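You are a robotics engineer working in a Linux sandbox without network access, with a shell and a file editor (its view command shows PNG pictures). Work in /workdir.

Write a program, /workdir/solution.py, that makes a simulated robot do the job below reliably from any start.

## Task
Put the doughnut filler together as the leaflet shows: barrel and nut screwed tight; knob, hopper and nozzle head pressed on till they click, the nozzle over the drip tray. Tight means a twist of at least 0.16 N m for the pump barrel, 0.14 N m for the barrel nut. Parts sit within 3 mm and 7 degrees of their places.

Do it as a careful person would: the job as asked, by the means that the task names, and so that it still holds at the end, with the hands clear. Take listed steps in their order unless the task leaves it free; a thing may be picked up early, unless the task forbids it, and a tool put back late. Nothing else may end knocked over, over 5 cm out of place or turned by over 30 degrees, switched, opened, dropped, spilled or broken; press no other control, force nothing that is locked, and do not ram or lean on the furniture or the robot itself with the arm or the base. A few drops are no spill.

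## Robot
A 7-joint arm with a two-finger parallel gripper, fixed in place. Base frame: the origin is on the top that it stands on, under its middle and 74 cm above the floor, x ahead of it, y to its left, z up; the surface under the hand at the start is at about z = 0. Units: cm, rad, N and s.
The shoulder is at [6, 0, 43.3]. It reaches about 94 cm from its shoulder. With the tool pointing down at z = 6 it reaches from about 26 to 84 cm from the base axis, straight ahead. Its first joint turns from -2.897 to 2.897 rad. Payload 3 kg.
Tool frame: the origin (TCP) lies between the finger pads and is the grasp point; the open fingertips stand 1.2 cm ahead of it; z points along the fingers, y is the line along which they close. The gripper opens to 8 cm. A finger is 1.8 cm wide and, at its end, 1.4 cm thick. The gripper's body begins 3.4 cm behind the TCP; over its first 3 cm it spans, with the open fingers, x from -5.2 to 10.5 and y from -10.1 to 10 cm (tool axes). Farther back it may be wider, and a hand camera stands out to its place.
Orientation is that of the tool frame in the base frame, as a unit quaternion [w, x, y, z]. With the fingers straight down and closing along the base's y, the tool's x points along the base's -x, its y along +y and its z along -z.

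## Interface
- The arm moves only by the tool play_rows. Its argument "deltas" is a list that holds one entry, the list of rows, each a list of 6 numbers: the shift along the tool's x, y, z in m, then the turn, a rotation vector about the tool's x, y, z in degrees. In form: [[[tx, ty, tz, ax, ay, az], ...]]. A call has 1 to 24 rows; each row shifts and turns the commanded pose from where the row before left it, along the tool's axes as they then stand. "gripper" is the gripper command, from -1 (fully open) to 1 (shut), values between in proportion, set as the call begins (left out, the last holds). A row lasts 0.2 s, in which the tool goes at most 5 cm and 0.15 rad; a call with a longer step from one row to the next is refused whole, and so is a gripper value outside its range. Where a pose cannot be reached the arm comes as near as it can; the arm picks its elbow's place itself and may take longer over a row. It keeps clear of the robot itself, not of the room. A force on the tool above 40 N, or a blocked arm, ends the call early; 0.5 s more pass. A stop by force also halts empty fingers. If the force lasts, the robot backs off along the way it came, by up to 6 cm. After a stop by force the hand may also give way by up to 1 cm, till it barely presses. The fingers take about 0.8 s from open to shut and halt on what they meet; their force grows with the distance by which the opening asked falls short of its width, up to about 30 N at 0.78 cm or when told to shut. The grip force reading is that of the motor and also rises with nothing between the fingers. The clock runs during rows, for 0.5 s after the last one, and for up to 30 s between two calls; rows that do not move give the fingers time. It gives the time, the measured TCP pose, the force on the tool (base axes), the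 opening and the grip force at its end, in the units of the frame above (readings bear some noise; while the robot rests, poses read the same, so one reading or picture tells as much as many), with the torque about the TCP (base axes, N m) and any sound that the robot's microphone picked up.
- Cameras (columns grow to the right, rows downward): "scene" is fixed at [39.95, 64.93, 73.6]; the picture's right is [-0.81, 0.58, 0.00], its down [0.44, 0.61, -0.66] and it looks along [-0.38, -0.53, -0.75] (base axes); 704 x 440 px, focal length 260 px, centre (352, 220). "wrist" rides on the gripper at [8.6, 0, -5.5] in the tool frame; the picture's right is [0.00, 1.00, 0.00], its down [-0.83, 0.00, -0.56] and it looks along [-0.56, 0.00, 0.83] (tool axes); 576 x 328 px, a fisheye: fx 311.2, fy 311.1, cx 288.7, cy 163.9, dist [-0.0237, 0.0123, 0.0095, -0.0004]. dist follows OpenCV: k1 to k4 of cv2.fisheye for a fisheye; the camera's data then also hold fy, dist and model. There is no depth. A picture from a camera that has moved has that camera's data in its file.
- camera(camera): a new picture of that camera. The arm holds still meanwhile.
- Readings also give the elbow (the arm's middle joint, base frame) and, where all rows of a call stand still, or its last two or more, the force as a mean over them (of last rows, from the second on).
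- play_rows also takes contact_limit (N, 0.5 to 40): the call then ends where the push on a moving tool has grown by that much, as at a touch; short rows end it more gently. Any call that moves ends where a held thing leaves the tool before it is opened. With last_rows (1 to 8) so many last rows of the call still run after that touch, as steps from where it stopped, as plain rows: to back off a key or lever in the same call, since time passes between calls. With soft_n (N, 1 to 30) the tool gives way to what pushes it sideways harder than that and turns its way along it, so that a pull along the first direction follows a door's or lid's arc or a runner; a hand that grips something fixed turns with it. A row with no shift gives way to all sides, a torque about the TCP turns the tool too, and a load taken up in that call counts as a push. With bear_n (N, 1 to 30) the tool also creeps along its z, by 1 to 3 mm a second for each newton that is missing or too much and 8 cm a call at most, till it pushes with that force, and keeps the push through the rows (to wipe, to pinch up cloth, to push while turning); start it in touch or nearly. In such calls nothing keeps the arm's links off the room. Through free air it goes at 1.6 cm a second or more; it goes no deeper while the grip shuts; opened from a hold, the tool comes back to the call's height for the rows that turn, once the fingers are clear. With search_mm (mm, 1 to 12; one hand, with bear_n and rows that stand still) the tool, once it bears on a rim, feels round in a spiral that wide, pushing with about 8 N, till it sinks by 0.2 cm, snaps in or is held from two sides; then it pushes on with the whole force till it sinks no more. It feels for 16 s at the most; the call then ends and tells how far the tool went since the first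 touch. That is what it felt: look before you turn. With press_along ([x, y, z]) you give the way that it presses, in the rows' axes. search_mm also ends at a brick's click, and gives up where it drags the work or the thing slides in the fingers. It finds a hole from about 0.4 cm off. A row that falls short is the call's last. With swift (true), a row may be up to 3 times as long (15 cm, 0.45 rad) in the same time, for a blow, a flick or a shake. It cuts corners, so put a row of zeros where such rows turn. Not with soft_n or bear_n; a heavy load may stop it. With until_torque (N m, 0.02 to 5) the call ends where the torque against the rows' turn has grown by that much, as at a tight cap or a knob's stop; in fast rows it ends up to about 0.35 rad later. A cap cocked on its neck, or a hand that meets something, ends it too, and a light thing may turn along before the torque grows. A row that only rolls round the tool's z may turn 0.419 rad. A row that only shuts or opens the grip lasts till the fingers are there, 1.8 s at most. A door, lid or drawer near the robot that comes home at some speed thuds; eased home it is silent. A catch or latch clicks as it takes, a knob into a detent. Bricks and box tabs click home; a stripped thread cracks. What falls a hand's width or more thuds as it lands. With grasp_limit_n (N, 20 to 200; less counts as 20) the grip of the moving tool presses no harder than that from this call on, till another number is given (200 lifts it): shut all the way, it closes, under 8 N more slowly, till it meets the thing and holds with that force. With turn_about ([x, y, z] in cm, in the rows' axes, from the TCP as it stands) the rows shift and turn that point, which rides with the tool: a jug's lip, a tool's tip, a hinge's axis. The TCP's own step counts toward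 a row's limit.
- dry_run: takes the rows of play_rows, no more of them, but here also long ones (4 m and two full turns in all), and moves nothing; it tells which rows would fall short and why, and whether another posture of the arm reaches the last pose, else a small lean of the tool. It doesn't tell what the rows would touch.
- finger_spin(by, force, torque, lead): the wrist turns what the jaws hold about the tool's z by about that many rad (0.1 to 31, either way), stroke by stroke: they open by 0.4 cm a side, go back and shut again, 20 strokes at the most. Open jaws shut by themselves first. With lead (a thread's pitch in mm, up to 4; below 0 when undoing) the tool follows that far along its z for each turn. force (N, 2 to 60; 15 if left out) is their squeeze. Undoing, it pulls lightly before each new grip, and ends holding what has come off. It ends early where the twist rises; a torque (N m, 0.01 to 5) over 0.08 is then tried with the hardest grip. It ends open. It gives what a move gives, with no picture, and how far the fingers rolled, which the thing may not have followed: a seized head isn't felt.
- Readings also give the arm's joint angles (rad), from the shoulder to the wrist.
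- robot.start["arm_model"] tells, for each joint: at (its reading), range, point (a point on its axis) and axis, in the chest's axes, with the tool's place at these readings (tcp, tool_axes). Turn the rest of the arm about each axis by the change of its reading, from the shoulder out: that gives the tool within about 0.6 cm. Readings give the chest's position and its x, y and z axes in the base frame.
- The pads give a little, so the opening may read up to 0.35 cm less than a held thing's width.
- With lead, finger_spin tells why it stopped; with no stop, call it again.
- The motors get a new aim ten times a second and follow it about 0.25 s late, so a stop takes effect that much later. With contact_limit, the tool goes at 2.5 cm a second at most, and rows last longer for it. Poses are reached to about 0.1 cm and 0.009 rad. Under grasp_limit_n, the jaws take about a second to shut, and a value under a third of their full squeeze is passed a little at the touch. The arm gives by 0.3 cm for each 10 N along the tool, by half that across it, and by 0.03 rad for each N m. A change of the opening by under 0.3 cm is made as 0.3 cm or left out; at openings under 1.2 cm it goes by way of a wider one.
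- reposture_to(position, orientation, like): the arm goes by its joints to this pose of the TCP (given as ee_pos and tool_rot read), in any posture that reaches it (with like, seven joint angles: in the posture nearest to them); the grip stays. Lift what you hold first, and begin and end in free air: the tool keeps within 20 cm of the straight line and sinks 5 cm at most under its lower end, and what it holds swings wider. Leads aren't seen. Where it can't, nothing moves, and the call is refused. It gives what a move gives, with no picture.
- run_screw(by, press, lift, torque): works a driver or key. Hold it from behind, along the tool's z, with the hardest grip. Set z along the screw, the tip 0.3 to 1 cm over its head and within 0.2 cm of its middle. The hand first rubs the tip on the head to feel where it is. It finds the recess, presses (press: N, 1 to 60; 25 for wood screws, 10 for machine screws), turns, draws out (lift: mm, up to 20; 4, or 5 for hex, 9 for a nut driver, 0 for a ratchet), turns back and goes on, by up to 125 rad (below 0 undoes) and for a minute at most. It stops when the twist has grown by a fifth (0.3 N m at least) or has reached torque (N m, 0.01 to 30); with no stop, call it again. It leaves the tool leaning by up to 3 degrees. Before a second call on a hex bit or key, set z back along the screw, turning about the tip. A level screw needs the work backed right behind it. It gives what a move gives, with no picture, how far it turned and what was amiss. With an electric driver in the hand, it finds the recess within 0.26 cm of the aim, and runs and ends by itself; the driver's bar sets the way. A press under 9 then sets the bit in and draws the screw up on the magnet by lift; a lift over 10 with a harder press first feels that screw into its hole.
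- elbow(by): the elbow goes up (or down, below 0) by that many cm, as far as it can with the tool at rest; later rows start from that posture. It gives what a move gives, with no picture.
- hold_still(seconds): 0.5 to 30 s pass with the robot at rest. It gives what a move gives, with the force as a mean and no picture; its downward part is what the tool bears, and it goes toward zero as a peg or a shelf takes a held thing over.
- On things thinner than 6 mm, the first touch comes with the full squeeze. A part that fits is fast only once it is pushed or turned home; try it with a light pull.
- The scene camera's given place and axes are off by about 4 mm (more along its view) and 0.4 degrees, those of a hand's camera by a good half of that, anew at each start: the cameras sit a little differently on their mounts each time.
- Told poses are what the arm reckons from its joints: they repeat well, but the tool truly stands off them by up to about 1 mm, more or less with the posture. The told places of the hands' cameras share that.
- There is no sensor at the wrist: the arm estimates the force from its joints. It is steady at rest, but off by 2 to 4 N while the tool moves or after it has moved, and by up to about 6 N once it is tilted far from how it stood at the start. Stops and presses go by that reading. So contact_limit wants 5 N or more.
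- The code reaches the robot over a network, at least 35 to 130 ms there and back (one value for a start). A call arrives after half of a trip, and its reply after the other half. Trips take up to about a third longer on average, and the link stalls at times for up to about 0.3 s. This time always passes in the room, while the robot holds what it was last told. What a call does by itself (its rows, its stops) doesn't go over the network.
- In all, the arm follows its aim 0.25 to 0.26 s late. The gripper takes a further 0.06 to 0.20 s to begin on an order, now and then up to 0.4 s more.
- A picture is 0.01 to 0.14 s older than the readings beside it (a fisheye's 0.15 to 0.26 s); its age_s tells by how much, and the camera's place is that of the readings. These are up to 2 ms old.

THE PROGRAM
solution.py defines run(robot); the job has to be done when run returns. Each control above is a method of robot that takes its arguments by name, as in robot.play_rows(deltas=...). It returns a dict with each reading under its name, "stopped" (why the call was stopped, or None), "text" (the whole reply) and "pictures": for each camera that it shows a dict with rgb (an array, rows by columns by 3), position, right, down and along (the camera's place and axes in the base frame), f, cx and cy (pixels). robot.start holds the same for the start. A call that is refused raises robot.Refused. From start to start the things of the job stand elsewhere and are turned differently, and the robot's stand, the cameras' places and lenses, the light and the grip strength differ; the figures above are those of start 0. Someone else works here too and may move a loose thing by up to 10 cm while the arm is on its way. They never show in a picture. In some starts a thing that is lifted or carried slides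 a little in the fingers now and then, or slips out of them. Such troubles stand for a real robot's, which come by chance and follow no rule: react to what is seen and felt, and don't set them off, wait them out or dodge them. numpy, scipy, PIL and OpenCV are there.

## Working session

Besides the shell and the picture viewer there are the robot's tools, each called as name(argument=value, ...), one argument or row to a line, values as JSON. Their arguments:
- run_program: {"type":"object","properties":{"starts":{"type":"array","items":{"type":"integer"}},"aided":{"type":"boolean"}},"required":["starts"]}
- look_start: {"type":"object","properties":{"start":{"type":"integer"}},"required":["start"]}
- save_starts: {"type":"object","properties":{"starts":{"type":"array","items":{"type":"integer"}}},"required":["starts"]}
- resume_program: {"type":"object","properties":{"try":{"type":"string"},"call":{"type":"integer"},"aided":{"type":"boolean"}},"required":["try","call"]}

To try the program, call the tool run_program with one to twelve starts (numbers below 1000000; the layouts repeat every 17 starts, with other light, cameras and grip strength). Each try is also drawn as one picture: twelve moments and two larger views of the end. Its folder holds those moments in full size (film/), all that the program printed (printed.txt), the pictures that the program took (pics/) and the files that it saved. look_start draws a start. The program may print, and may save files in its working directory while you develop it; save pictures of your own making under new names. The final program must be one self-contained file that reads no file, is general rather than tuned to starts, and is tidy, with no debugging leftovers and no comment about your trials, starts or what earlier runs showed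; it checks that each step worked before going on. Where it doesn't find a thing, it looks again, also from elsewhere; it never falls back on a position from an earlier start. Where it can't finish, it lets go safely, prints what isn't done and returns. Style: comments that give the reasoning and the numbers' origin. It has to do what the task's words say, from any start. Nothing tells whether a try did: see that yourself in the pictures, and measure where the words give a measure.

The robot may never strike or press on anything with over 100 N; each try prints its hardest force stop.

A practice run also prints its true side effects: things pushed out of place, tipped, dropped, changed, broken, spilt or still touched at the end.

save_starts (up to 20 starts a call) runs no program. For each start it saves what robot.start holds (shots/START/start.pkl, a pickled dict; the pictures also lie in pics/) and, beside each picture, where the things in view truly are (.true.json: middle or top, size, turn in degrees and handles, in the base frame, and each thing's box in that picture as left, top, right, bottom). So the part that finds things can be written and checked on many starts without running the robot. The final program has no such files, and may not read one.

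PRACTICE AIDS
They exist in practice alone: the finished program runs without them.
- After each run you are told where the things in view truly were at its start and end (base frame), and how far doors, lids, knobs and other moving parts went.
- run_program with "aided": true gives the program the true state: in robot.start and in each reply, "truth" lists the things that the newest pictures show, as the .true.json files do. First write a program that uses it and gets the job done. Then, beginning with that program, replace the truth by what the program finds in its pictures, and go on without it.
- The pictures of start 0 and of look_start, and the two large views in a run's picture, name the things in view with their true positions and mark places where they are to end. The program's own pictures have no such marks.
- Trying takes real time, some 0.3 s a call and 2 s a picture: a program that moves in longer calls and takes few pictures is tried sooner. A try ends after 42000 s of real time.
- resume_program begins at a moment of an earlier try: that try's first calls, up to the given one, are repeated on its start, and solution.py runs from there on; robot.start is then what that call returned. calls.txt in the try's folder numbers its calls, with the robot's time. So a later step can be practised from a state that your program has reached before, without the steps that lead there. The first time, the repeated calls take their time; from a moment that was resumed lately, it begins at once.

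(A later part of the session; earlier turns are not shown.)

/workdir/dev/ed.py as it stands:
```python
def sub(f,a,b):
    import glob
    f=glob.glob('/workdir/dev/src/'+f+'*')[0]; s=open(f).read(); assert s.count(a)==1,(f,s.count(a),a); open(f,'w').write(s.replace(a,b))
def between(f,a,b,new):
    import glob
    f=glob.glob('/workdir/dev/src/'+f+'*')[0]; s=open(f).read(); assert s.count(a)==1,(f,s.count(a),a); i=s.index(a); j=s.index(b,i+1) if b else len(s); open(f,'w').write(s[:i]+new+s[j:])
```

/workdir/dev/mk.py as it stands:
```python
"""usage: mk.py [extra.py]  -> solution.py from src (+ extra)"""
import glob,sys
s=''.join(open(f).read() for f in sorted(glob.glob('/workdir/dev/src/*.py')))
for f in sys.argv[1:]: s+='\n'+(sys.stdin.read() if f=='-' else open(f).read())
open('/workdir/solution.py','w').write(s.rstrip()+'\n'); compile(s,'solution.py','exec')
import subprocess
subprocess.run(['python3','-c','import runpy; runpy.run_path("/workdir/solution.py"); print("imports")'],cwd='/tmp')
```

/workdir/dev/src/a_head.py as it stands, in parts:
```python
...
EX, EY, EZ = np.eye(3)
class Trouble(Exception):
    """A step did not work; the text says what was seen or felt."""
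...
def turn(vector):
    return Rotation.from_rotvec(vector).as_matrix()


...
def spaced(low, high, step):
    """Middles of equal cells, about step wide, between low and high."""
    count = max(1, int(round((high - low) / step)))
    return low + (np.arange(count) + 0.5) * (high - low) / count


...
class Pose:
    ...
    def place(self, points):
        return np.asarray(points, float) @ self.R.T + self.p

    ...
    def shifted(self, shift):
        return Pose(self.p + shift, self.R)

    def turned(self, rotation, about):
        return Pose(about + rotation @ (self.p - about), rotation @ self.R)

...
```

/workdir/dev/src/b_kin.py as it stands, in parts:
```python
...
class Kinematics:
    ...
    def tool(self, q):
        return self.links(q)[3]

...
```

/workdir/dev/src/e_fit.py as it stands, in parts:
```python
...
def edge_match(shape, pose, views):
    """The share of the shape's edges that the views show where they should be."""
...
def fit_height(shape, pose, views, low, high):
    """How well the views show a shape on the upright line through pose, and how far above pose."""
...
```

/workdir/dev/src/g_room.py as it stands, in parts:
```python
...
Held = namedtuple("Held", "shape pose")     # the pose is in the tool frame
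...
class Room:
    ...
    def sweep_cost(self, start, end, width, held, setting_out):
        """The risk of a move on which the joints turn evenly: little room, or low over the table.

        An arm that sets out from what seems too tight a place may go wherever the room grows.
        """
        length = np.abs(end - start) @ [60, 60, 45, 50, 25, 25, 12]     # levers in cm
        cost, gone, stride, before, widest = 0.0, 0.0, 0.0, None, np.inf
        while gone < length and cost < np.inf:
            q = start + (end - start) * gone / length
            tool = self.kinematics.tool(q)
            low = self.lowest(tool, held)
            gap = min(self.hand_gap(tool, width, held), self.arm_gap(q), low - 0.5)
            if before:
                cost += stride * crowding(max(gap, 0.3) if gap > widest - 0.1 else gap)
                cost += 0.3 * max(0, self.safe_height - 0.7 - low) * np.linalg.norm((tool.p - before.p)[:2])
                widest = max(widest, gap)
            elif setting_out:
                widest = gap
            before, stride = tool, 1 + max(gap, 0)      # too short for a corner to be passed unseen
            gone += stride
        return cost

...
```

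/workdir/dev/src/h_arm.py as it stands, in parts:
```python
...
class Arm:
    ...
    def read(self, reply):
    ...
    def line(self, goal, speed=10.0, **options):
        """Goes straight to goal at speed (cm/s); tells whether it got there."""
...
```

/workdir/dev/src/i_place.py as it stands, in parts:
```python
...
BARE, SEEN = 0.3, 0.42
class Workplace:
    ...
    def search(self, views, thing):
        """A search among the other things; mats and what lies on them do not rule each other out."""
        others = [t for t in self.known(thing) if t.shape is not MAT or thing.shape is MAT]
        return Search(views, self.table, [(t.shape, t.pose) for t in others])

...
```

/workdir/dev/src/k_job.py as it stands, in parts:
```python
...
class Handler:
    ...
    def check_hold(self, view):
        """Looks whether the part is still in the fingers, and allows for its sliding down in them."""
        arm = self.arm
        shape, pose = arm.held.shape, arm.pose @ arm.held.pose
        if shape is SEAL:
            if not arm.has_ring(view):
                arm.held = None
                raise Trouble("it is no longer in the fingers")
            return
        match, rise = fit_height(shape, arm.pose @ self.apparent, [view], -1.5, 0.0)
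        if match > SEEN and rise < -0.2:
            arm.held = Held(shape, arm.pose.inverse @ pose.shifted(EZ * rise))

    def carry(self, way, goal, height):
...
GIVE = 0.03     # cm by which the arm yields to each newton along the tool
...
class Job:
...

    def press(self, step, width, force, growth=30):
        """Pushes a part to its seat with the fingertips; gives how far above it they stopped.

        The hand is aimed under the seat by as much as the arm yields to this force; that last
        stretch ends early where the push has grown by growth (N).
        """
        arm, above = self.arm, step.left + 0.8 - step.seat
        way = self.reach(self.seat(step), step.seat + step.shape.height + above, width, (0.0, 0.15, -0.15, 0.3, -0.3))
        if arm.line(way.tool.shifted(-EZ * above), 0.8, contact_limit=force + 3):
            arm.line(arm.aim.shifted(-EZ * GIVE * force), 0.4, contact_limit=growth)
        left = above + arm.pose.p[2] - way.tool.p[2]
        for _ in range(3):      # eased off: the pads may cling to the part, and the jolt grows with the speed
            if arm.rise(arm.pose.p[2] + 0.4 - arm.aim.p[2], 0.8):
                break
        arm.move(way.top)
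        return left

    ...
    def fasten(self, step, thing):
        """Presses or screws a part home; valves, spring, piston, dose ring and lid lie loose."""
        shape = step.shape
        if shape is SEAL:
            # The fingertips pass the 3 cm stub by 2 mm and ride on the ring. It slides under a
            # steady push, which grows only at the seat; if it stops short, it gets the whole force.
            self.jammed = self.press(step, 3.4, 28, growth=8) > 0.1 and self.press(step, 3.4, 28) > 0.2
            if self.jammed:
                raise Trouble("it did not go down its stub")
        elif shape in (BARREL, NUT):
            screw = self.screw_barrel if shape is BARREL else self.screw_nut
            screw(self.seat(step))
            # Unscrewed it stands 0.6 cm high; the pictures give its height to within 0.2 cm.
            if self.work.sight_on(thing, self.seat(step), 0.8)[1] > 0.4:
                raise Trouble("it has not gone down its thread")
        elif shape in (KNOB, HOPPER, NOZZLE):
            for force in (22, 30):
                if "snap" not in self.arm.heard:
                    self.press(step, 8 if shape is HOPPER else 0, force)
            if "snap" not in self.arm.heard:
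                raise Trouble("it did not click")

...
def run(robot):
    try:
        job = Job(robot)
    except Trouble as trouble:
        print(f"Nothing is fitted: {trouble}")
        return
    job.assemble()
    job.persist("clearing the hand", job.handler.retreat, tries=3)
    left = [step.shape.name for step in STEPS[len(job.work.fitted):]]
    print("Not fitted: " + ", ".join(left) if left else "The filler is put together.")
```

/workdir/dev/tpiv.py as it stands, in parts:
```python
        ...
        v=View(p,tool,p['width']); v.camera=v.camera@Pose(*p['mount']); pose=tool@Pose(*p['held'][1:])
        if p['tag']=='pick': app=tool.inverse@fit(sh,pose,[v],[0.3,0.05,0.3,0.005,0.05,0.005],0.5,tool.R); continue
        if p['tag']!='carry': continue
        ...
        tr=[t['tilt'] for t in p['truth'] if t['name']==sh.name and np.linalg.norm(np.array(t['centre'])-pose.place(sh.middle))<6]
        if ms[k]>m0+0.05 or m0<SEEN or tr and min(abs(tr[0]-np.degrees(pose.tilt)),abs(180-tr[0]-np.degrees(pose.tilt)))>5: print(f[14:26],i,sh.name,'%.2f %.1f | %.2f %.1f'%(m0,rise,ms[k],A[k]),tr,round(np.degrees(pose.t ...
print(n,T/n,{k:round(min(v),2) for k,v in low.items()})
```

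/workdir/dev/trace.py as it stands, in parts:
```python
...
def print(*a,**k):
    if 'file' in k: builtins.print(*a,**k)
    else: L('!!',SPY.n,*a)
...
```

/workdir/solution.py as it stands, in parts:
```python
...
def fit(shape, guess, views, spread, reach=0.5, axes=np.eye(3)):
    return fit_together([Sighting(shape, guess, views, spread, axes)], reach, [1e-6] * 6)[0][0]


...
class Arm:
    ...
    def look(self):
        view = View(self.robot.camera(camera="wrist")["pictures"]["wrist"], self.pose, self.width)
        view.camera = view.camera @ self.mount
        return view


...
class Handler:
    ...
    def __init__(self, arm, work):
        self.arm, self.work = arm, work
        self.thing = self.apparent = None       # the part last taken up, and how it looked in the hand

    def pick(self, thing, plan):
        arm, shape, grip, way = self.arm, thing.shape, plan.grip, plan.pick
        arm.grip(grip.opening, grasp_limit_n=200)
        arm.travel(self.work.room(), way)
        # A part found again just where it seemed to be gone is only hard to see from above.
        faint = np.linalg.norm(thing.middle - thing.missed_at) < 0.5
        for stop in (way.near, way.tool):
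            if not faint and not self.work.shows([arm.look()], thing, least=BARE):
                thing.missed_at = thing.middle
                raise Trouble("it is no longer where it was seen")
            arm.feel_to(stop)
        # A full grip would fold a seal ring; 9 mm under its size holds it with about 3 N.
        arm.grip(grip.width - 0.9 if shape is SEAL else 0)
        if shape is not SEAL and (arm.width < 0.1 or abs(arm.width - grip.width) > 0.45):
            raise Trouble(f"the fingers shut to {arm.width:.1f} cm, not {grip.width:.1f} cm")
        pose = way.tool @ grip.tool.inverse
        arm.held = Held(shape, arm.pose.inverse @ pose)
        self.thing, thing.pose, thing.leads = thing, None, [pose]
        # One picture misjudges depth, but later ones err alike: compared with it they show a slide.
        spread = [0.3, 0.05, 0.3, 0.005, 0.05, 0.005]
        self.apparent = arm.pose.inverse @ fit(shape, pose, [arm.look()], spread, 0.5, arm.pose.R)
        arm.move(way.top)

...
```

```bash
cd /workdir && python3 - <<'E'
import re,glob,numpy as np
T=[];Z=[];N=[]
for f in glob.glob('runs/06[06]_*/all.txt')+glob.glob('runs/070*/all.txt'):
    t0=0;cur=[]
    for l in open(f):
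        m=re.search(r' t([\d.]+) p\[(.*?)\].* w([\d.]+)/(\d+)',l)
        if not m: continue
        t=float(m[1]); z=float(m[2].split(',')[2])
        if 'repost' in l and int(m[4])>10: cur.append((t-t0,z,zp))
        elif cur:
            T.append(sum(c[0] for c in cur)); Z.append(max(c[1] for c in cur)-max(cur[0][2],cur[-1][1])); N.append(len(cur)); cur=[]
        t0=t; zp=z
print(len(T),np.percentile(T,[10,50,90,100]).round(1),np.histogram(Z,[-1,1,7,13,50])[0],np.bincount(N))
exec(open('dev/ed.py').read())
sub('k','''        """Looks whether the part is still in the fingers, and allows for its sliding down in them."""''','''        """Looks whether the part is still in the fingers, and allows for its sliding or swinging in them."""''')
sub('k','''        match, rise = fit_height(shape, arm.pose @ self.apparent, [view], -1.5, 0.0)
        if match > SEEN and rise < -0.2:
            arm.held = Held(shape, arm.pose.inverse @ pose.shifted(EZ * rise))
''','''        if not self.apparent:
            return
        apparent, pads = arm.pose @ self.apparent, arm.pose.place([0, 0, 0.3])
        match, rise = fit_height(shape, apparent, [view], -1.5, 0.0)
        if match > SEEN and rise < -0.2:
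            arm.held = Held(shape, arm.pose.inverse @ pose.shifted(EZ * rise))
        elif match < BARE:
            swings = [turn(arm.pose.R[:, 1] * angle) for angle in spaced(-1.6, 1.6, 0.05)]
            matches = [edge_match(shape, apparent.turned(rotation, pads), [view]) for rotation in swings]
            if max(matches) > match + 0.03:     # good enough to set it down by, but not to fit it
                arm.held = Held(shape, arm.pose.inverse @ pose.turned(swings[np.argmax(matches)], pads))
                self.apparent = None
                raise Trouble("it has swung round in the fingers")
''')
sub('k','and self.press(step, 3.4, 28) > 0.2','and self.press(step, 3.4, 28) > 0.25')
E
cat > dev/tfall.py <<'E'
import re,glob,numpy as np
for f in sorted(glob.glob('/workdir/runs/0[3-7]*/all.txt')):
    prev=None
    for l in open(f):
        if 'left the tool' in l and re.search(r' w0\.0\d?/',l): print(l.split()[1][0]+re.search(r' p\[.*?,.*?, (\d+)',l)[1],end=' ')
E
python3 dev/tfall.py; ./al 070_start421 475 476 q | cut -c1-200
```

```text
225 [ 2.4  4.8  7.7 14.3] [79 49 34 63] [  0  65 130  20   4   2   3   1]
p6 p15 p9 p9 p18 p20 r26 p11 p5 p14 r15 p8 r22 r16 p22 p13 p9 p15 p11 r15 r16 p12 p14 p13 p22 p16 r16 p17 p10 r22 r26 475  t937.3 p[80.17,33.62,15.75] F[-0.2,-0.4,-5.2] Mz-0.02 w4.26/35   q [ 0.42  1.07  0.01  1.21 -0.11  0.51  0.2 ]
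476 repost  t942.3 p[54.38,38.38,26.68] F[-0.4,0.1,-1.2] Mz0.19 w0.0/26 the held thing left the tool {'heard': 'thud'} q [ 0.6   0.58  0.04  1.64  0.12  1.25 -2.82]
```

```bash
cd /workdir && python3 - <<'E'
exec(open('dev/ed.py').read())
sub('g','''                widest = max(widest, gap)
''','''                if held:        # a part that falls from high up bounces far
                    cost += 0.002 * stride * max(0, low - self.safe_height)
                widest = max(widest, gap)
''')
sub('g','little room, or low over the table.','little room, too low or too high.')
E
grep -nE '.{121,}' dev/src/*.py | cut -c1-80; python3 dev/mk.py dev/dbg.py dev/trace.py; rm -rf runs/0[0-4]*/pics runs/05[0-8]*/pics
```

```text
imports
```

run_program(
  starts=[421,423,424,425,431,439],
  aided=true,
)

```text
start 421: the program ran to its end; ended at 1361 s after 691 calls; force stops 0; side effects: none; picture: runs/071_start421/film.png
truly, at the start (base frame, cm): filler base middle [49.0, -3.3, 3.7], turned -144.0 degrees; valve middle [41.4, 8.4, 1.8], turned 160.0 degrees; seal ring middle [76.7, -2.9, 0.5], turned -22.0 degrees; valve middle [32.2, -13.6, 2.3], turned 159.0 degrees; seal ring middle [59.5, 38.4, 1.0], turned -119.0 degrees; hopper lid middle [25.9, -30.9, 2.2], turned -132.0 degrees; spring middle [15.0, -39.8, 2.6], turned 149.0 degrees; piston middle [21.4, 8.4, 4.5], turned -117.0 degrees; dose ring middle [24.7, -19.9, 1.1], turned 67.0 degrees; hopper middle [84.2, 34.7, 3.9], turned -147.0 degrees; nozzle head middle [66.4, 18.9, 2.8], turned -11.0 degrees; pump barrel middle [15.8, -25.9, 2.5], turned -101.0 degrees; barrel nut middle [3.2, -31.2, 0.8], turned -7.0 degrees; pump knob middle [70.2, 3.5, 1.5], turned -139.0 degrees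; leaflet middle [44.9, -39.8, 13.3], turned -136.0 degrees; drying mat middle [24.8, -22.5, 0.3], turned -132.0 degrees
truly, at the end (base frame, cm): filler base middle [49.0, -3.3, 3.7], turned -144.0 degrees; seal ring middle [58.3, -1.1, 5.7], turned 143.0 degrees; seal ring middle [43.1, -12.0, 5.7], turned -84.0 degrees; hopper lid middle [58.2, -1.0, 18.1], turned -126.0 degrees; spring middle [49.5, -7.3, 9.0], turned 50.0 degrees; piston middle [49.7, -7.2, 16.0], turned 40.0 degrees; dose ring middle [49.7, -7.2, 14.9], turned -78.0 degrees; hopper middle [58.2, -1.0, 11.6], turned -54.0 degrees; nozzle head middle [41.4, -9.6, 8.4], turned -144.0 degrees; pump barrel middle [49.6, -7.2, 9.5], turned -68.0 degrees; barrel nut middle [49.6, -7.2, 13.5], turned 55.0 degrees; pump knob middle [49.7, -7.2, 21.0], turned -170.0 degrees; drying mat middle [63.9, 26.8, 0.3], turned -119.0 degrees; leaflet middle [44.9, -39.8, 13.3], turned -136.0 degrees

start 423: the program ran to its end; ended at 1122 s after 584 calls; force stops 1, the hardest at 49 N; side effects: none; picture: runs/071_start423/film.png
truly, at the start (base frame, cm): filler base middle [33.9, 7.5, 3.7], turned -43.0 degrees; valve middle [25.6, 25.3, 2.3], turned -53.0 degrees; seal ring middle [1.1, 46.6, 0.5], turned -126.0 degrees; valve middle [50.4, 18.8, 1.8], turned 3.0 degrees; seal ring middle [8.6, 37.6, 1.0], turned -41.0 degrees; hopper lid middle [67.5, -9.5, 2.2], turned -45.0 degrees; spring middle [54.5, 6.5, 1.2], turned -135.0 degrees; piston middle [42.8, 16.7, 4.5], turned -124.0 degrees; dose ring middle [46.3, -34.9, 0.6], turned -69.0 degrees; hopper middle [22.9, 44.5, 6.0], turned -81.0 degrees; nozzle head middle [45.5, 26.5, 2.3], turned 132.0 degrees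; pump barrel middle [45.9, -9.5, 2.5], turned -5.0 degrees; barrel nut middle [76.3, -19.8, 0.8], turned 180.0 degrees; pump knob middle [17.0, 28.3, 2.0], turned -45.0 degrees; drying mat middle [16.6, 32.2, 0.3], turned -45.0 degrees
truly, at the end (base frame, cm): filler base middle [33.9, 7.5, 3.7], turned -43.0 degrees; seal ring middle [43.6, 3.4, 5.7], turned -138.0 degrees; seal ring middle [30.0, 16.0, 5.7], turned -68.0 degrees; hopper lid middle [29.9, 16.1, 18.1], turned 17.0 degrees; spring middle [37.7, 8.8, 9.0], turned 19.0 degrees; piston middle [37.7, 8.9, 16.0], turned -122.0 degrees; dose ring middle [37.7, 8.9, 14.9], turned -23.0 degrees; hopper middle [29.9, 16.1, 11.6], turned -167.0 degrees; nozzle head middle [41.6, 1.3, 8.4], turned -43.0 degrees; pump barrel middle [37.6, 8.9, 9.5], turned 17.0 degrees; barrel nut middle [37.6, 8.9, 13.5], turned -48.0 degrees; pump knob middle [37.7, 8.9, 21.0], turned -133.0 degrees; drying mat middle [16.6, 32.2, 0.3], turned -45.0 degrees

start 424: the program ran to its end; ended at 1352 s after 707 calls; force stops 3, the hardest at 40 N; side effects: none; picture: runs/071_start424/film.png
truly, at the start (base frame, cm): filler base middle [34.2, 9.5, 3.7], turned -49.0 degrees; valve middle [39.2, 35.6, 1.8], turned 42.0 degrees; seal ring middle [9.9, 25.5, 1.0], turned -45.0 degrees; valve middle [42.8, -4.7, 0.8], turned 39.0 degrees; seal ring middle [-4.7, 24.9, 0.5], turned 149.0 degrees; hopper lid middle [73.2, -18.4, 2.0], turned -25.0 degrees; spring middle [56.4, 6.6, 2.6], turned -173.0 degrees; piston middle [47.2, -33.8, 4.5], turned -100.0 degrees; dose ring middle [40.2, -16.7, 0.6], turned -128.0 degrees; hopper middle [5.4, 46.1, 3.9], turned 93.0 degrees; nozzle head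 middle [28.0, 46.4, 2.2], turned 125.0 degrees; pump barrel middle [51.6, -9.0, 2.5], turned 48.0 degrees; barrel nut middle [63.3, -8.9, 1.3], turned -66.0 degrees; pump knob middle [25.2, -3.8, 1.5], turned -88.0 degrees; drying mat middle [59.7, -9.6, 0.3], turned -51.0 degrees; leaflet middle [74.5, 12.3, 13.3], turned -45.0 degrees
truly, at the end (base frame, cm): filler base middle [34.3, 9.5, 3.7], turned -49.0 degrees; seal ring middle [31.1, 18.4, 5.7], turned -94.0 degrees; seal ring middle [43.4, 4.5, 5.7], turned 115.0 degrees; hopper lid middle [31.1, 18.3, 18.1], turned -103.0 degrees; spring middle [38.1, 10.3, 9.0], turned -161.0 degrees; piston middle [38.1, 10.4, 16.0], turned -44.0 degrees; dose ring middle [38.1, 10.4, 14.9], turned -83.0 degrees; hopper middle [31.1, 18.4, 11.6], turned 81.0 degrees; nozzle head middle [41.2, 2.6, 8.4], turned -49.0 degrees; pump barrel middle [38.1, 10.4, 9.5], turned 41.0 degrees; barrel nut middle [38.1, 10.4, 13.5], turned -58.0 degrees; pump knob middle [38.1, 10.4, 21.0], turned -91.0 degrees; drying mat middle [16.6, 32.2, 0.3], turned -45.0 degrees

start 425: the program ran to its end; ended at 1230 s after 602 calls; force stops 0; side effects: none; picture: runs/071_start425/film.png
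truly, at the start (base frame, cm): filler base middle [29.6, 12.7, 3.7], turned -89.0 degrees; valve middle [44.1, 26.5, 1.8], turned -100.0 degrees; seal ring middle [35.6, 40.0, 1.0], turned 20.0 degrees; valve middle [43.8, 0.7, 1.8], turned 179.0 degrees; seal ring middle [19.8, 51.6, 1.0], turned -80.0 degrees; hopper lid middle [33.6, -19.9, 2.2], turned -157.0 degrees; spring middle [16.1, -27.4, 2.6], turned 137.0 degrees; piston middle [23.7, -26.2, 5.0], turned 27.0 degrees; dose ring middle [16.4, 9.0, 0.6], turned -38.0 degrees; hopper middle [34.2, 56.0, 6.0], turned -93.0 degrees; nozzle head middle [43.1, 14.7, 2.3], turned 166.0 degrees; pump barrel middle [46.7, -9.8, 2.4], turned -22.0 degrees; barrel nut middle [32.3, -37.9, 0.8], turned -85.0 degrees; pump knob middle [50.6, 17.0, 1.5], turned -158.0 degrees; drying mat middle [30.5, 45.3, 0.3], turned -80.0 degrees
truly, at the end (base frame, cm): filler base middle [29.6, 12.7, 3.7], turned -90.0 degrees; seal ring middle [33.1, 21.5, 5.7], turned 48.0 degrees; seal ring middle [33.3, 2.9, 5.7], turned -5.0 degrees; hopper lid middle [33.0, 21.6, 18.1], turned -82.0 degrees; spring middle [33.2, 10.9, 9.0], turned -87.0 degrees; piston middle [33.2, 10.9, 16.0], turned 102.0 degrees; dose ring middle [33.2, 10.9, 14.9], turned -30.0 degrees; hopper middle [33.1, 21.5, 11.6], turned 177.0 degrees; nozzle head middle [30.4, 2.9, 8.4], turned -90.0 degrees; pump barrel middle [33.1, 10.9, 9.5], turned -74.0 degrees; barrel nut middle [33.1, 10.9, 13.5], turned -41.0 degrees; pump knob middle [33.2, 10.9, 21.0], turned 157.0 degrees; drying mat middle [30.5, 45.3, 0.3], turned -80.0 degrees

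start 431: the program ran to its end; ended at 1158 s after 584 calls; force stops 0; side effects: none; picture: runs/071_start431/film.png
truly, at the start (base frame, cm): filler base middle [43.8, -3.5, 3.7], turned 140.0 degrees; valve middle [47.8, 14.5, 1.8], turned -116.0 degrees; seal ring middle [17.0, 11.3, 1.0], turned -45.0 degrees; valve middle [71.5, -9.7, 0.8], turned -51.0 degrees; seal ring middle [6.3, 28.4, 0.5], turned -62.0 degrees; hopper lid middle [79.7, -29.7, 2.2], turned 101.0 degrees; spring middle [56.6, -49.0, 2.6], turned -159.0 degrees; piston middle [38.4, -16.3, 4.5], turned -35.0 degrees; dose ring middle [65.7, -34.6, 1.1], turned 149.0 degrees; hopper middle [35.0, 32.4, 3.8], turned -82.0 degrees; nozzle head middle [32.3, 16.8, 2.8], turned -55.0 degrees; pump barrel middle [64.4, -9.7, 2.0], turned 123.0 degrees; barrel nut middle [41.9, -25.1, 0.8], turned -81.0 degrees; pump knob middle [33.0, -11.9, 1.5], turned -40.0 degrees; drying mat middle [68.5, -28.3, 0.3], turned -45.0 degrees
truly, at the end (base frame, cm): filler base middle [43.8, -3.5, 3.7], turned 140.0 degrees; seal ring middle [34.0, 0.2, 5.7], turned -117.0 degrees; seal ring middle [48.3, -11.8, 5.7], turned -164.0 degrees; hopper lid middle [48.1, -11.8, 18.1], turned -89.0 degrees; spring middle [40.3, -5.1, 9.0], turned -129.0 degrees; piston middle [40.2, -4.9, 16.0], turned 46.0 degrees; dose ring middle [40.2, -4.9, 14.9], turned -11.0 degrees; hopper middle [48.2, -11.8, 11.6], turned 77.0 degrees; nozzle head middle [35.9, 2.4, 8.4], turned 140.0 degrees; pump barrel middle [40.1, -5.0, 9.5], turned -119.0 degrees; barrel nut middle [40.1, -5.0, 13.5], turned -49.0 degrees; pump knob middle [40.2, -4.9, 21.0], turned 69.0 degrees; drying mat middle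 [68.5, -28.3, 0.3], turned -44.0 degrees; leaflet middle [84.8, -6.2, 13.3], turned -46.0 degrees

start 439: the program ran to its end; ended at 1384 s after 690 calls; force stops 0; side effects: none; picture: runs/071_start439/film.png
truly, at the start (base frame, cm): filler base middle [21.9, 23.3, 3.7], turned -45.0 degrees; valve middle [16.7, 8.0, 1.8], turned -57.0 degrees; seal ring middle [-9.9, 60.1, 0.5], turned -128.0 degrees; valve middle [41.3, 23.9, 1.8], turned 45.0 degrees; seal ring middle [-19.7, 44.9, 0.5], turned -168.0 degrees; hopper lid middle [39.9, 9.8, 2.2], turned 164.0 degrees; spring middle [21.3, 40.5, 2.6], turned 124.0 degrees; piston middle [47.6, -17.8, 4.5], turned 64.0 degrees; dose ring middle [35.5, -1.0, 1.1], turned -46.0 degrees; hopper middle [7.8, 59.0, 6.0], turned -64.0 degrees; nozzle head middle [34.2, 30.2, 2.3], turned 66.0 degrees; pump barrel middle [18.1, -9.8, 2.0], turned 59.0 degrees; barrel nut middle [46.5, -1.0, 1.3], turned -49.0 degrees; pump knob middle [35.7, 42.3, 1.5], turned 165.0 degrees; drying mat middle [44.9, 3.9, 0.3], turned -45.0 degrees; leaflet middle [60.4, 26.3, 13.3], turned -45.0 degrees
truly, at the end (base frame, cm): filler base middle [22.0, 23.3, 3.7], turned -45.0 degrees; seal ring middle [31.4, 18.8, 5.7], turned -67.0 degrees; seal ring middle [18.2, 32.1, 5.7], turned -62.0 degrees; hopper lid middle [18.2, 31.9, 18.1], turned -121.0 degrees; spring middle [25.7, 24.5, 9.0], turned 109.0 degrees; piston middle [25.7, 24.6, 16.0], turned 154.0 degrees; dose ring middle [25.7, 24.5, 14.9], turned -17.0 degrees; hopper middle [18.2, 32.0, 11.6], turned 71.0 degrees; nozzle head middle [29.4, 16.8, 8.4], turned -44.0 degrees; pump barrel middle [25.7, 24.5, 9.5], turned 5.0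 degrees; barrel nut middle [25.7, 24.5, 13.5], turned -7.0 degrees; pump knob middle [25.7, 24.6, 21.0], turned 105.0 degrees; drying mat middle [2.5, 46.3, 0.3], turned -45.0 degrees; leaflet middle [60.4, 26.3, 13.3], turned -45.0 degrees
```

```bash
cd /workdir && ./sm 071 | sed -E 's/feel [^|]*\|//g; s/The filler is put together//' | cut -c1-500; grep -B1 "passed its limit" runs/071*/all.txt | sed -E 's/ q \[.*//; s/runs.071_start//; s/.all.txt//; s/the force on the tool passed its//; s/\(the readings.*stop\)//; s/, /,/g' | cut -c1-220
```

```text
071_start421: !! 105 seal ring: it is no longer in the fingers|!! 250 pump barrel: it slipped out of the fingers|!! 511 pump knob: it has swung round in the fingers|!! 684 .|END 13 684 1361.0|
071_start423: !! 576 .|END 13 576 1121.9|
071_start424: !! 700 .|END 13 700 1351.6|
071_start425: !! 595 .|END 13 595 1230.3|
071_start431: !! 174 seal ring: the arm did not get through: stopped in row 7: the held thing left the tool; the commanded pose is now the measured one|!! 573 .|END 13 573 1158.0|
071_start439: !! 227 pump barrel: it slipped out of the fingers|!! 264 pump barrel: it slipped out of the fingers|!! 683 .|END 13 683 1383.5|
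423-514 play_r {'contact_limit': 25} t1011.8 p[30.63,16.27,18.54] F[-1.5,0.2,12.5] Mz0.07 w8.01/0  
423:515 play_r {'contact_limit': 30} t1014.3 p[30.63,16.25,18.46] F[-0.2,-0.3,9.1] Mz0.0 w7.98/0 stopped in row 9:  limit at 49 N  {'heard': 'snap'}
--
424-190 play_r {'contact_limit': 10} t336.3 p[10.0,25.63,2.16] F[-0.8,-2.7,-0.5] Mz0.19 w6.37/0  
424:191 play_r {'gripper': 0.0793760971944929} t337.3 p[10.0,25.71,2.28] F[-2.1,-2.5,2.8] Mz0.14 w3.74/3 stopped in row 1:  limit at 40 N  
--
424-269 play_r {'contact_limit': 8} t482.5 p[43.47,4.35,7.31] F[-1.8,-1.1,-0.8] Mz0.07 w3.41/0 stopped in row 7: touch 
424:270 play_r  t483.2 p[43.4,4.34,7.3] F[0.0,-2.3,-0.3] Mz0.04 w3.41/0 stopped in row 1:  limit at 40 N  
--
424-639 play_r {'contact_limit': 25} t1244.4 p[31.13,18.34,18.48] F[-1.0,-1.9,3.1] Mz0.05 w8.0/0  
424:640 play_r {'contact_limit': 30} t1246.5 p[31.15,18.38,18.35] F[-0.7,-1.9,2.2] Mz-0.01 w7.98/0 stopped in row 8:  limit at 40 N  {'heard': 'snap'}
```

```bash
cd /workdir && python3 - <<'E'
exec(open('dev/ed.py').read())
sub('k','force, growth=30):','force, sliding=False):')
sub('k','''yields to this force; that last
        stretch ends early where the push has grown by growth (N).
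''','''yields to this force. A sliding
        part takes a steady push that grows only at its seat, so the hand can stop right there.
''')
sub('k','''        if arm.line(way.tool.shifted(-EZ * above), 0.8, contact_limit=force + 3):
            arm.line(arm.aim.shifted(-EZ * GIVE * force), 0.4, contact_limit=growth)
''','''        deepest = way.tool.shifted(-EZ * (above + GIVE * force))
        if not sliding:
            arm.line(deepest, 0.8, contact_limit=force + 3)
        elif arm.line(way.tool.shifted(-EZ * above), 0.8, contact_limit=force + 3):
            arm.line(deepest, 0.4, contact_limit=8)
''')
sub('k','''ride on the ring. It slides under a
            # steady push, which grows only at the seat; if it stops short, it gets the whole force.
''','''ride on the ring. If it stops short, it gets the whole force.
''')
sub('k','28, growth=8)','28, sliding=True)')
E
grep -nE '.{121,}' dev/src/*.py | cut -c1-80; awk '/== .* pump knob/{f=1} /== .* hopper/{f=0} f' runs/071_start421/log.txt | grep -vE 'shows' | sed 's/  */ /g' | cut -c1-90; rm -f a.png; ./pv 071_start421 507 511 515
```

```text
dev/src/k_job.py:366:            # The fingertips pass the 3 cm stub by 2 mm and
== 493 pump knob 1002.6
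 insp 499 143 pump knob 0.52 [70.35 3.6 1.45] err[ 0.15 0.1 -0.05] tilt0/0
 pick 508 lean0 cost 0.0 0.0 0.0 w3.66 to [49.62 -7.2 19.65]
!! 511 pump knob: it has swung round in the fingers
 hand 148 err[0.22 0.15 0.56] tilt0/38
 rel 518 [42.11 26.05 0.99] [-0.3, -0.3, -1.5] 
== 527 pump knob 1059.7
 insp 533 153 pump knob 0.53 [42.88 27.54 1.94] err[-0.02 0.14 0.04] tilt90/90
 pick 543 lean50 cost 3.2 0.4 0.0 w3.65 to [49.62 -7.2 19.65]
 hand 157 err[0.04 0.08 0.14] tilt0/1
 rel 549 [49.76 -7.13 19.62] [-2.2, 2.2, 30.2] snap
 sight 159 pump knob 0.65 0.22 err[-0.08 -0. -0.05] tilt0/0
199 200
507 [79, 1, 20] [-0.5, 0.1, -0.8]
512 [79, 1, 8] [-0.5, 0.1, -0.8]
516 [41, -6, 30] [0.6, -0.1, -0.8]
```

View /workdir/a.png

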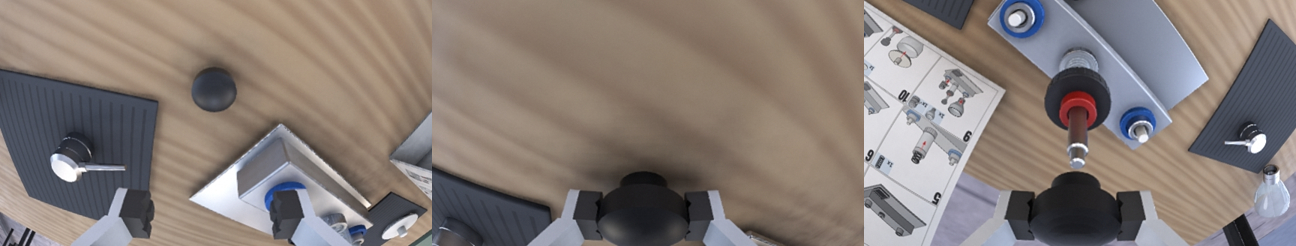

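```bash
cd /workdir && python3 - <<'E'
exec(open('dev/ed.py').read())
sub('k','''            # The fingertips pass the 3 cm stub by 2 mm and ride on the ring. If it stops short, it gets the whole force.
''','''            # The fingertips pass the 3 cm stub by 2 mm and ride on the ring.
            # If they stop short, it gets the whole force.
''')
s=open('dev/tpiv.py').read()
s=s.replace("0.5,tool.R); continue","0.5,tool.R); mp=edge_match(sh,tool@app,[v]); continue").replace("if ms[k]>m0+0.05 or m0<SEEN or","if m0<0.65*mp or m0<SEEN or").replace("'%.2f %.1f | %.2f %.1f'%(m0","'%.2f>%.2f %.1f | %.2f %.1f'%(mp,m0").replace(",{k:round(min(v),2) for k,v in low.items()}","")
open('dev/tpiv.py','w').write(s)
E
python3 dev/mk.py; python3 dev/tpiv.py
```

```text
imports
066_start413 134 pump knob 0.39>0.39 -0.0 | 0.39 0.0 [0] 0
066_start414 49 valve 0.16>0.04 -0.2 | 0.14 -0.5 [109] 91
070_start418 159 hopper 0.53>0.14 -0.3 | 0.28 -0.5 [28] 0
070_start418 176 hopper 0.65>0.15 -0.3 | 0.22 -0.4 [24] 0
070_start422 69 pump barrel 0.23>0.11 0.0 | 0.45 -1.0 [67] 0
071_start421 147 pump knob 0.24>0.22 0.1 | 0.43 -0.7 [0] 0
071_start421 148 pump knob 0.24>0.27 1.1 | 0.43 -0.6 [38] 0
305 0.039046873811815604
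```

```bash
cd /workdir && python3 - <<'E'
exec(open('dev/ed.py').read())
sub('k','''        self.thing = self.apparent = None       # the part last taken up, and how it looked in the hand
''','''        self.thing = None       # the part last taken up
        self.apparent, self.clarity = None, 0.0     # its pose in the hand as first seen, and how well it showed
''')
sub('k','''        spread = [0.3, 0.05, 0.3, 0.005, 0.05, 0.005]
        self.apparent = arm.pose.inverse @ fit(shape, pose, [arm.look()], spread, 0.5, arm.pose.R)
''','''        views = [arm.look()]
        seen = fit(shape, pose, views, [0.3, 0.05, 0.3, 0.005, 0.05, 0.005], 0.5, arm.pose.R)
        self.apparent, self.clarity = arm.pose.inverse @ seen, edge_match(shape, seen, views)
''')
sub('k','elif match < BARE:','elif match < min(BARE, 0.6 * self.clarity):')
E
grep -nE '.{121,}' dev/src/*.py | cut -c1-80; python3 dev/mk.py; cp solution.py dev/final_v2.py; md5sum solution.py; python3 -m pyflakes solution.py 2>&1 | head -3
```

```text
imports
af0310730c66cbafea32e472181b4b9b  solution.py
python3.13: No module named pyflakes
```

run_program(
  starts=[500,501,502,503,504,505],
)

```text
start 500: the program ran to its end; ended at 1108 s after 576 calls; force stops 1, the hardest at 55 N; side effects: none; picture: runs/072_start500/film.png
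truly, at the start (base frame, cm): filler base middle [46.7, -1.4, 3.7], turned -45.0 degrees; valve middle [23.3, 43.0, 1.8], turned -143.0 degrees; seal ring middle [52.8, 13.2, 0.5], turned -85.0 degrees; valve middle [66.0, -32.5, 2.3], turned 9.0 degrees; seal ring middle [7.6, 30.7, 0.5], turned -137.0 degrees; hopper lid middle [76.5, -27.7, 2.2], turned 131.0 degrees; spring middle [60.6, 7.6, 2.6], turned -89.0 degrees; piston middle [55.2, -39.9, 4.5], turned -61.0 degrees; dose ring middle [37.6, -9.9, 0.6], turned -21.0 degrees; hopper middle [33.2, 23.0, 6.0], turned -27.0 degrees; nozzle head middle [57.2, 26.9, 2.3], turned -136.0 degrees; pump barrel middle [64.2, -9.6, 2.5], turned -122.0 degrees; barrel nut middle [66.0, -22.2, 1.3], turned -86.0 degrees; pump knob middle [38.8, 33.1, 1.5], turned 89.0 degrees; drying mat middle [26.2, 19.4, 0.3], turned -48.0 degrees
truly, at the end (base frame, cm): filler base middle [46.7, -1.4, 3.7], turned -45.0 degrees; seal ring middle [56.2, -5.9, 5.7], turned -102.0 degrees; seal ring middle [43.0, 7.3, 5.7], turned 149.0 degrees; hopper lid middle [43.0, 7.3, 18.1], turned 11.0 degrees; spring middle [50.3, -0.1, 9.0], turned -163.0 degrees; piston middle [50.5, -0.2, 16.0], turned 43.0 degrees; dose ring middle [50.5, -0.2, 14.9], turned 8.0 degrees; hopper middle [42.9, 7.3, 11.6], turned -71.0 degrees; nozzle head middle [54.1, -7.9, 8.4], turned -45.0 degrees; pump barrel middle [50.4, -0.2, 9.5], turned 3.0 degrees; barrel nut middle [50.4, -0.2, 13.5], turned -37.0 degrees; pump knob middle [50.5, -0.2, 21.0], turned -72.0 degrees; drying mat middle [26.2, 19.4, 0.3], turned -48.0 degrees
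pump barrel: it slipped out of the fingers
The filler is put together.

start 501: the program ran to its end; ended at 1025 s after 506 calls; force stops 0; side effects: none; picture: runs/072_start501/film.png
truly, at the start (base frame, cm): filler base middle [33.2, 7.5, 3.7], turned -47.0 degrees; valve middle [41.9, 25.4, 1.8], turned 17.0 degrees; seal ring middle [7.1, 25.4, 1.0], turned -39.0 degrees; valve middle [54.5, -22.9, 2.3], turned -65.0 degrees; seal ring middle [-2.9, 39.5, 0.5], turned 115.0 degrees; hopper lid middle [56.8, -5.7, 2.2], turned 30.0 degrees; spring middle [39.4, 30.3, 2.6], turned -170.0 degrees; piston middle [44.8, 21.7, 4.5], turned -16.0 degrees; dose ring middle [29.2, -16.2, 0.6], turned 125.0 degrees; hopper middle [12.8, 47.6, 6.0], turned -177.0 degrees; nozzle head middle [25.6, 38.6, 3.0], turned -16.0 degrees; pump barrel middle [50.7, 14.2, 2.0], turned 32.0 degrees; barrel nut middle [59.3, -19.4, 1.3], turned 125.0 degrees; pump knob middle [22.7, -4.2, 1.5], turned -162.0 degrees; drying mat middle [58.6, -9.5, 0.3], turned -48.0 degrees; leaflet middle [74.5, 12.3, 13.3], turned -45.0 degrees
truly, at the end (base frame, cm): filler base middle [33.2, 7.5, 3.7], turned -47.0 degrees; seal ring middle [29.7, 16.4, 5.7], turned -116.0 degrees; seal ring middle [42.5, 2.8, 5.7], turned 112.0 degrees; hopper lid middle [29.7, 16.3, 18.1], turned 103.0 degrees; spring middle [37.0, 8.6, 9.0], turned 144.0 degrees; piston middle [37.0, 8.6, 16.0], turned -47.0 degrees; dose ring middle [37.0, 8.6, 14.9], turned -163.0 degrees; hopper middle [29.7, 16.3, 11.6], turned 78.0 degrees; nozzle head middle [40.4, 0.8, 8.4], turned -46.0 degrees; pump barrel middle [36.9, 8.6, 9.5], turned 73.0 degrees; barrel nut middle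 [36.9, 8.6, 13.5], turned 148.0 degrees; pump knob middle [37.0, 8.6, 21.0], turned -133.0 degrees; drying mat middle [13.1, 32.7, 0.3], turned -39.0 degrees
The filler is put together.

start 502: the program ran to its end; ended at 1049 s after 542 calls; force stops 0; side effects: none; picture: runs/072_start502/film.png
truly, at the start (base frame, cm): filler base middle [37.3, 32.4, 3.7], turned 2.0 degrees; valve middle [46.5, 46.2, 1.8], turned -11.0 degrees; seal ring middle [-0.6, 38.7, 1.0], turned 71.0 degrees; valve middle [51.3, 16.9, 1.8], turned -67.0 degrees; seal ring middle [-6.5, 30.3, 0.9], turned -11.0 degrees; hopper lid middle [78.7, 37.5, 2.2], turned 18.0 degrees; spring middle [61.4, 21.6, 3.1], turned 166.0 degrees; piston middle [76.1, 8.7, 4.5], turned 63.0 degrees; dose ring middle [68.2, 31.2, 1.1], turned -90.0 degrees; hopper middle [16.9, 50.3, 5.5], turned 166.0 degrees; nozzle head middle [19.6, 62.9, 2.3], turned -123.0 degrees; pump barrel middle [64.4, 40.1, 2.5], turned 135.0 degrees; barrel nut middle [66.2, 12.1, 0.8], turned 167.0 degrees; pump knob middle [28.2, 48.9, 1.5], turned -91.0 degrees; drying mat middle [68.3, 34.9, 0.3], turned 0.0 degrees
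truly, at the end (base frame, cm): filler base middle [37.4, 32.4, 3.7], turned 2.0 degrees; seal ring middle [28.5, 35.6, 5.7], turned 75.0 degrees; seal ring middle [47.1, 36.2, 5.7], turned 18.0 degrees; hopper lid middle [28.4, 35.5, 18.1], turned -146.0 degrees; spring middle [39.2, 35.8, 9.0], turned -86.0 degrees; piston middle [39.0, 35.9, 16.0], turned -56.0 degrees; dose ring middle [39.0, 35.9, 14.9], turned -43.0 degrees; hopper middle [28.5, 35.6, 11.6], turned -42.0 degrees; nozzle head middle [47.1, 33.4, 8.4], turned 1.0 degrees; pump barrel middle [39.0, 35.9, 9.5], turned 167.0 degrees; barrel nut middle [39.0, 35.9, 13.5], turned -119.0 degrees; pump knob middle [39.0, 35.9, 21.0], turned -14.0 degrees; drying mat middle [6.0, 28.3, 0.3], turned -7.0 degrees; leaflet middle [60.9, 60.1, 13.3], turned 1.0 degrees
The filler is put together.

start 503: the program ran to its end; ended at 1089 s after 548 calls; force stops 0; side effects: none; picture: runs/072_start503/film.png
truly, at the start (base frame, cm): filler base middle [40.7, -1.8, 3.7], turned -48.0 degrees; valve middle [17.0, 33.7, 2.3], turned -49.0 degrees; seal ring middle [21.8, 21.5, 1.0], turned -24.0 degrees; valve middle [64.6, -31.9, 2.3], turned -85.0 degrees; seal ring middle [8.9, 35.5, 0.5], turned 114.0 degrees; hopper lid middle [74.8, -15.6, 2.2], turned -133.0 degrees; spring middle [68.0, -29.2, 3.1], turned -63.0 degrees; piston middle [58.6, -27.6, 5.0], turned 139.0 degrees; dose ring middle [52.6, -16.0, 1.1], turned 84.0 degrees; hopper middle [24.7, 42.6, 6.0], turned 139.0 degrees; nozzle head middle [45.8, 21.1, 2.3], turned -43.0 degrees; pump barrel middle [80.7, -29.8, 2.0], turned -45.0 degrees; barrel nut middle [70.1, -39.2, 0.8], turned 24.0 degrees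; pump knob middle [42.0, 32.3, 1.7], turned -125.0 degrees; drying mat middle [63.8, -18.9, 0.3], turned -47.0 degrees
truly, at the end (base frame, cm): filler base middle [40.7, -1.8, 3.7], turned -48.0 degrees; seal ring middle [37.4, 7.1, 5.7], turned -71.0 degrees; seal ring middle [50.0, -6.7, 5.7], turned 81.0 degrees; hopper lid middle [37.4, 7.0, 18.1], turned 59.0 degrees; spring middle [44.5, -0.8, 9.0], turned 26.0 degrees; piston middle [44.5, -0.7, 16.0], turned -149.0 degrees; dose ring middle [44.5, -0.8, 14.9], turned 153.0 degrees; hopper middle [37.4, 7.0, 11.6], turned -44.0 degrees; nozzle head middle [47.9, -8.7, 8.4], turned -46.0 degrees; pump barrel middle [44.5, -0.8, 9.5], turned 52.0 degrees; barrel nut middle [44.5, -0.8, 13.5], turned -56.0 degrees; pump knob middle [44.5, -0.7, 21.0], turned 76.0 degrees; drying mat middle [25.6, 30.2, 0.3], turned -24.0 degrees
The filler is put together.

start 504: the program ran to its end; ended at 1129 s after 552 calls; force stops 0; side effects: none; picture: runs/072_start504/film.png
truly, at the start (base frame, cm): filler base middle [27.0, -19.0, 3.7], turned -90.0 degrees; valve middle [26.2, 0.2, 2.3], turned -163.0 degrees; seal ring middle [49.3, -0.4, 0.5], turned -40.0 degrees; valve middle [42.1, -32.7, 1.8], turned 105.0 degrees; seal ring middle [17.0, 31.3, 0.5], turned 140.0 degrees; hopper lid middle [28.5, -41.0, 2.2], turned 81.0 degrees; spring middle [10.2, -34.9, 2.6], turned -99.0 degrees; piston middle [26.0, -57.5, 5.0], turned 149.0 degrees; dose ring middle [9.7, -26.2, 0.6], turned 143.0 degrees; hopper middle [36.4, 29.7, 5.5], turned -118.0 degrees; nozzle head middle [34.7, 4.0, 2.8], turned -100.0 degrees; pump barrel middle [8.3, -54.4, 2.0], turned 34.0 degrees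; barrel nut middle [30.3, -67.4, 0.8], turned -17.0 degrees; pump knob middle [50.3, -18.0, 1.5], turned -170.0 degrees; drying mat middle [29.5, 11.0, 0.3], turned -90.0 degrees; leaflet middle [55.5, -46.0, 13.3], turned -91.0 degrees
truly, at the end (base frame, cm): filler base middle [27.0, -19.0, 3.7], turned -90.0 degrees; seal ring middle [30.5, -28.9, 5.7], turned 171.0 degrees; seal ring middle [30.5, -10.3, 5.7], turned -55.0 degrees; hopper lid middle [30.5, -10.2, 18.1], turned -99.0 degrees; spring middle [30.5, -20.9, 9.0], turned -53.0 degrees; piston middle [30.5, -20.9, 16.0], turned 178.0 degrees; dose ring middle [30.5, -20.8, 14.9], turned 174.0 degrees; hopper middle [30.5, -10.2, 11.6], turned 137.0 degrees; nozzle head middle [27.7, -28.9, 8.4], turned -88.0 degrees; pump barrel middle [30.5, -20.8, 9.5], turned 90.0 degrees; barrel nut middle [30.5, -20.8, 13.5], turned 101.0 degrees; pump knob middle [30.5, -20.9, 21.0], turned 10.0 degrees; drying mat middle [29.5, 11.0, 0.3], turned -90.0 degrees; leaflet middle [55.5, -46.0, 13.3], turned -91.0 degrees
The filler is put together.

start 505: the program ran to its end; ended at 1341 s after 661 calls; force stops 0; side effects: none; picture: runs/072_start505/film.png
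truly, at the start (base frame, cm): filler base middle [28.2, 17.7, 3.7], turned -44.0 degrees; valve middle [22.9, 35.6, 0.8], turned -124.0 degrees; seal ring middle [12.4, 30.8, 1.0], turned 136.0 degrees; valve middle [29.5, -19.8, 1.8], turned -84.0 degrees; seal ring middle [-9.2, 37.8, 1.0], turned 159.0 degrees; hopper lid middle [68.1, -6.0, 2.1], turned -149.0 degrees; spring middle [43.0, 5.2, 3.1], turned 45.0 degrees; piston middle [33.5, -16.3, 1.1], turned -166.0 degrees; dose ring middle [52.5, 11.7, 1.1], turned -172.0 degrees; hopper middle [3.0, 50.5, 6.0], turned 166.0 degrees; nozzle head middle [16.6, 46.1, 2.2], turned 106.0 degrees; pump barrel middle [20.2, -9.2, 2.0], turned 158.0 degrees; barrel nut middle [60.9, -21.8, 0.8], turned -123.0 degrees; pump knob middle [31.4, 38.3, 1.5], turned 153.0 degrees; drying mat middle [3.7, 35.6, 0.3], turned -36.0 degrees; leaflet middle [67.4, 19.4, 13.3], turned -45.0 degrees
truly, at the end (base frame, cm): filler base middle [28.2, 17.7, 3.7], turned -44.0 degrees; seal ring middle [24.4, 26.4, 5.7], turned 76.0 degrees; seal ring middle [37.8, 13.4, 5.7], turned 115.0 degrees; hopper lid middle [24.4, 26.4, 18.1], turned -98.0 degrees; spring middle [32.1, 19.0, 9.0], turned 76.0 degrees; piston middle [32.0, 19.0, 16.0], turned 67.0 degrees; dose ring middle [31.9, 19.0, 14.9], turned 18.0 degrees; hopper middle [24.3, 26.4, 11.6], turned 118.0 degrees; nozzle head middle [35.7, 11.4, 8.4], turned -44.0 degrees; pump barrel middle [31.9, 19.0, 9.5], turned 19.0 degrees; barrel nut middle [31.9, 19.0, 13.5], turned -109.0 degrees; pump knob middle [32.0, 19.0, 21.0], turned 124.0 degrees; drying mat middle [3.7, 35.6, 0.3], turned -36.0 degrees
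piston: it slipped out of the fingers
The filler is put together.
```

```bash
cd /workdir && md5sum solution.py dev/final_v2.py && wc solution.py
```

```text
af0310730c66cbafea32e472181b4b9b  solution.py
af0310730c66cbafea32e472181b4b9b  dev/final_v2.py
  2102  13415 108006 solution.py
```

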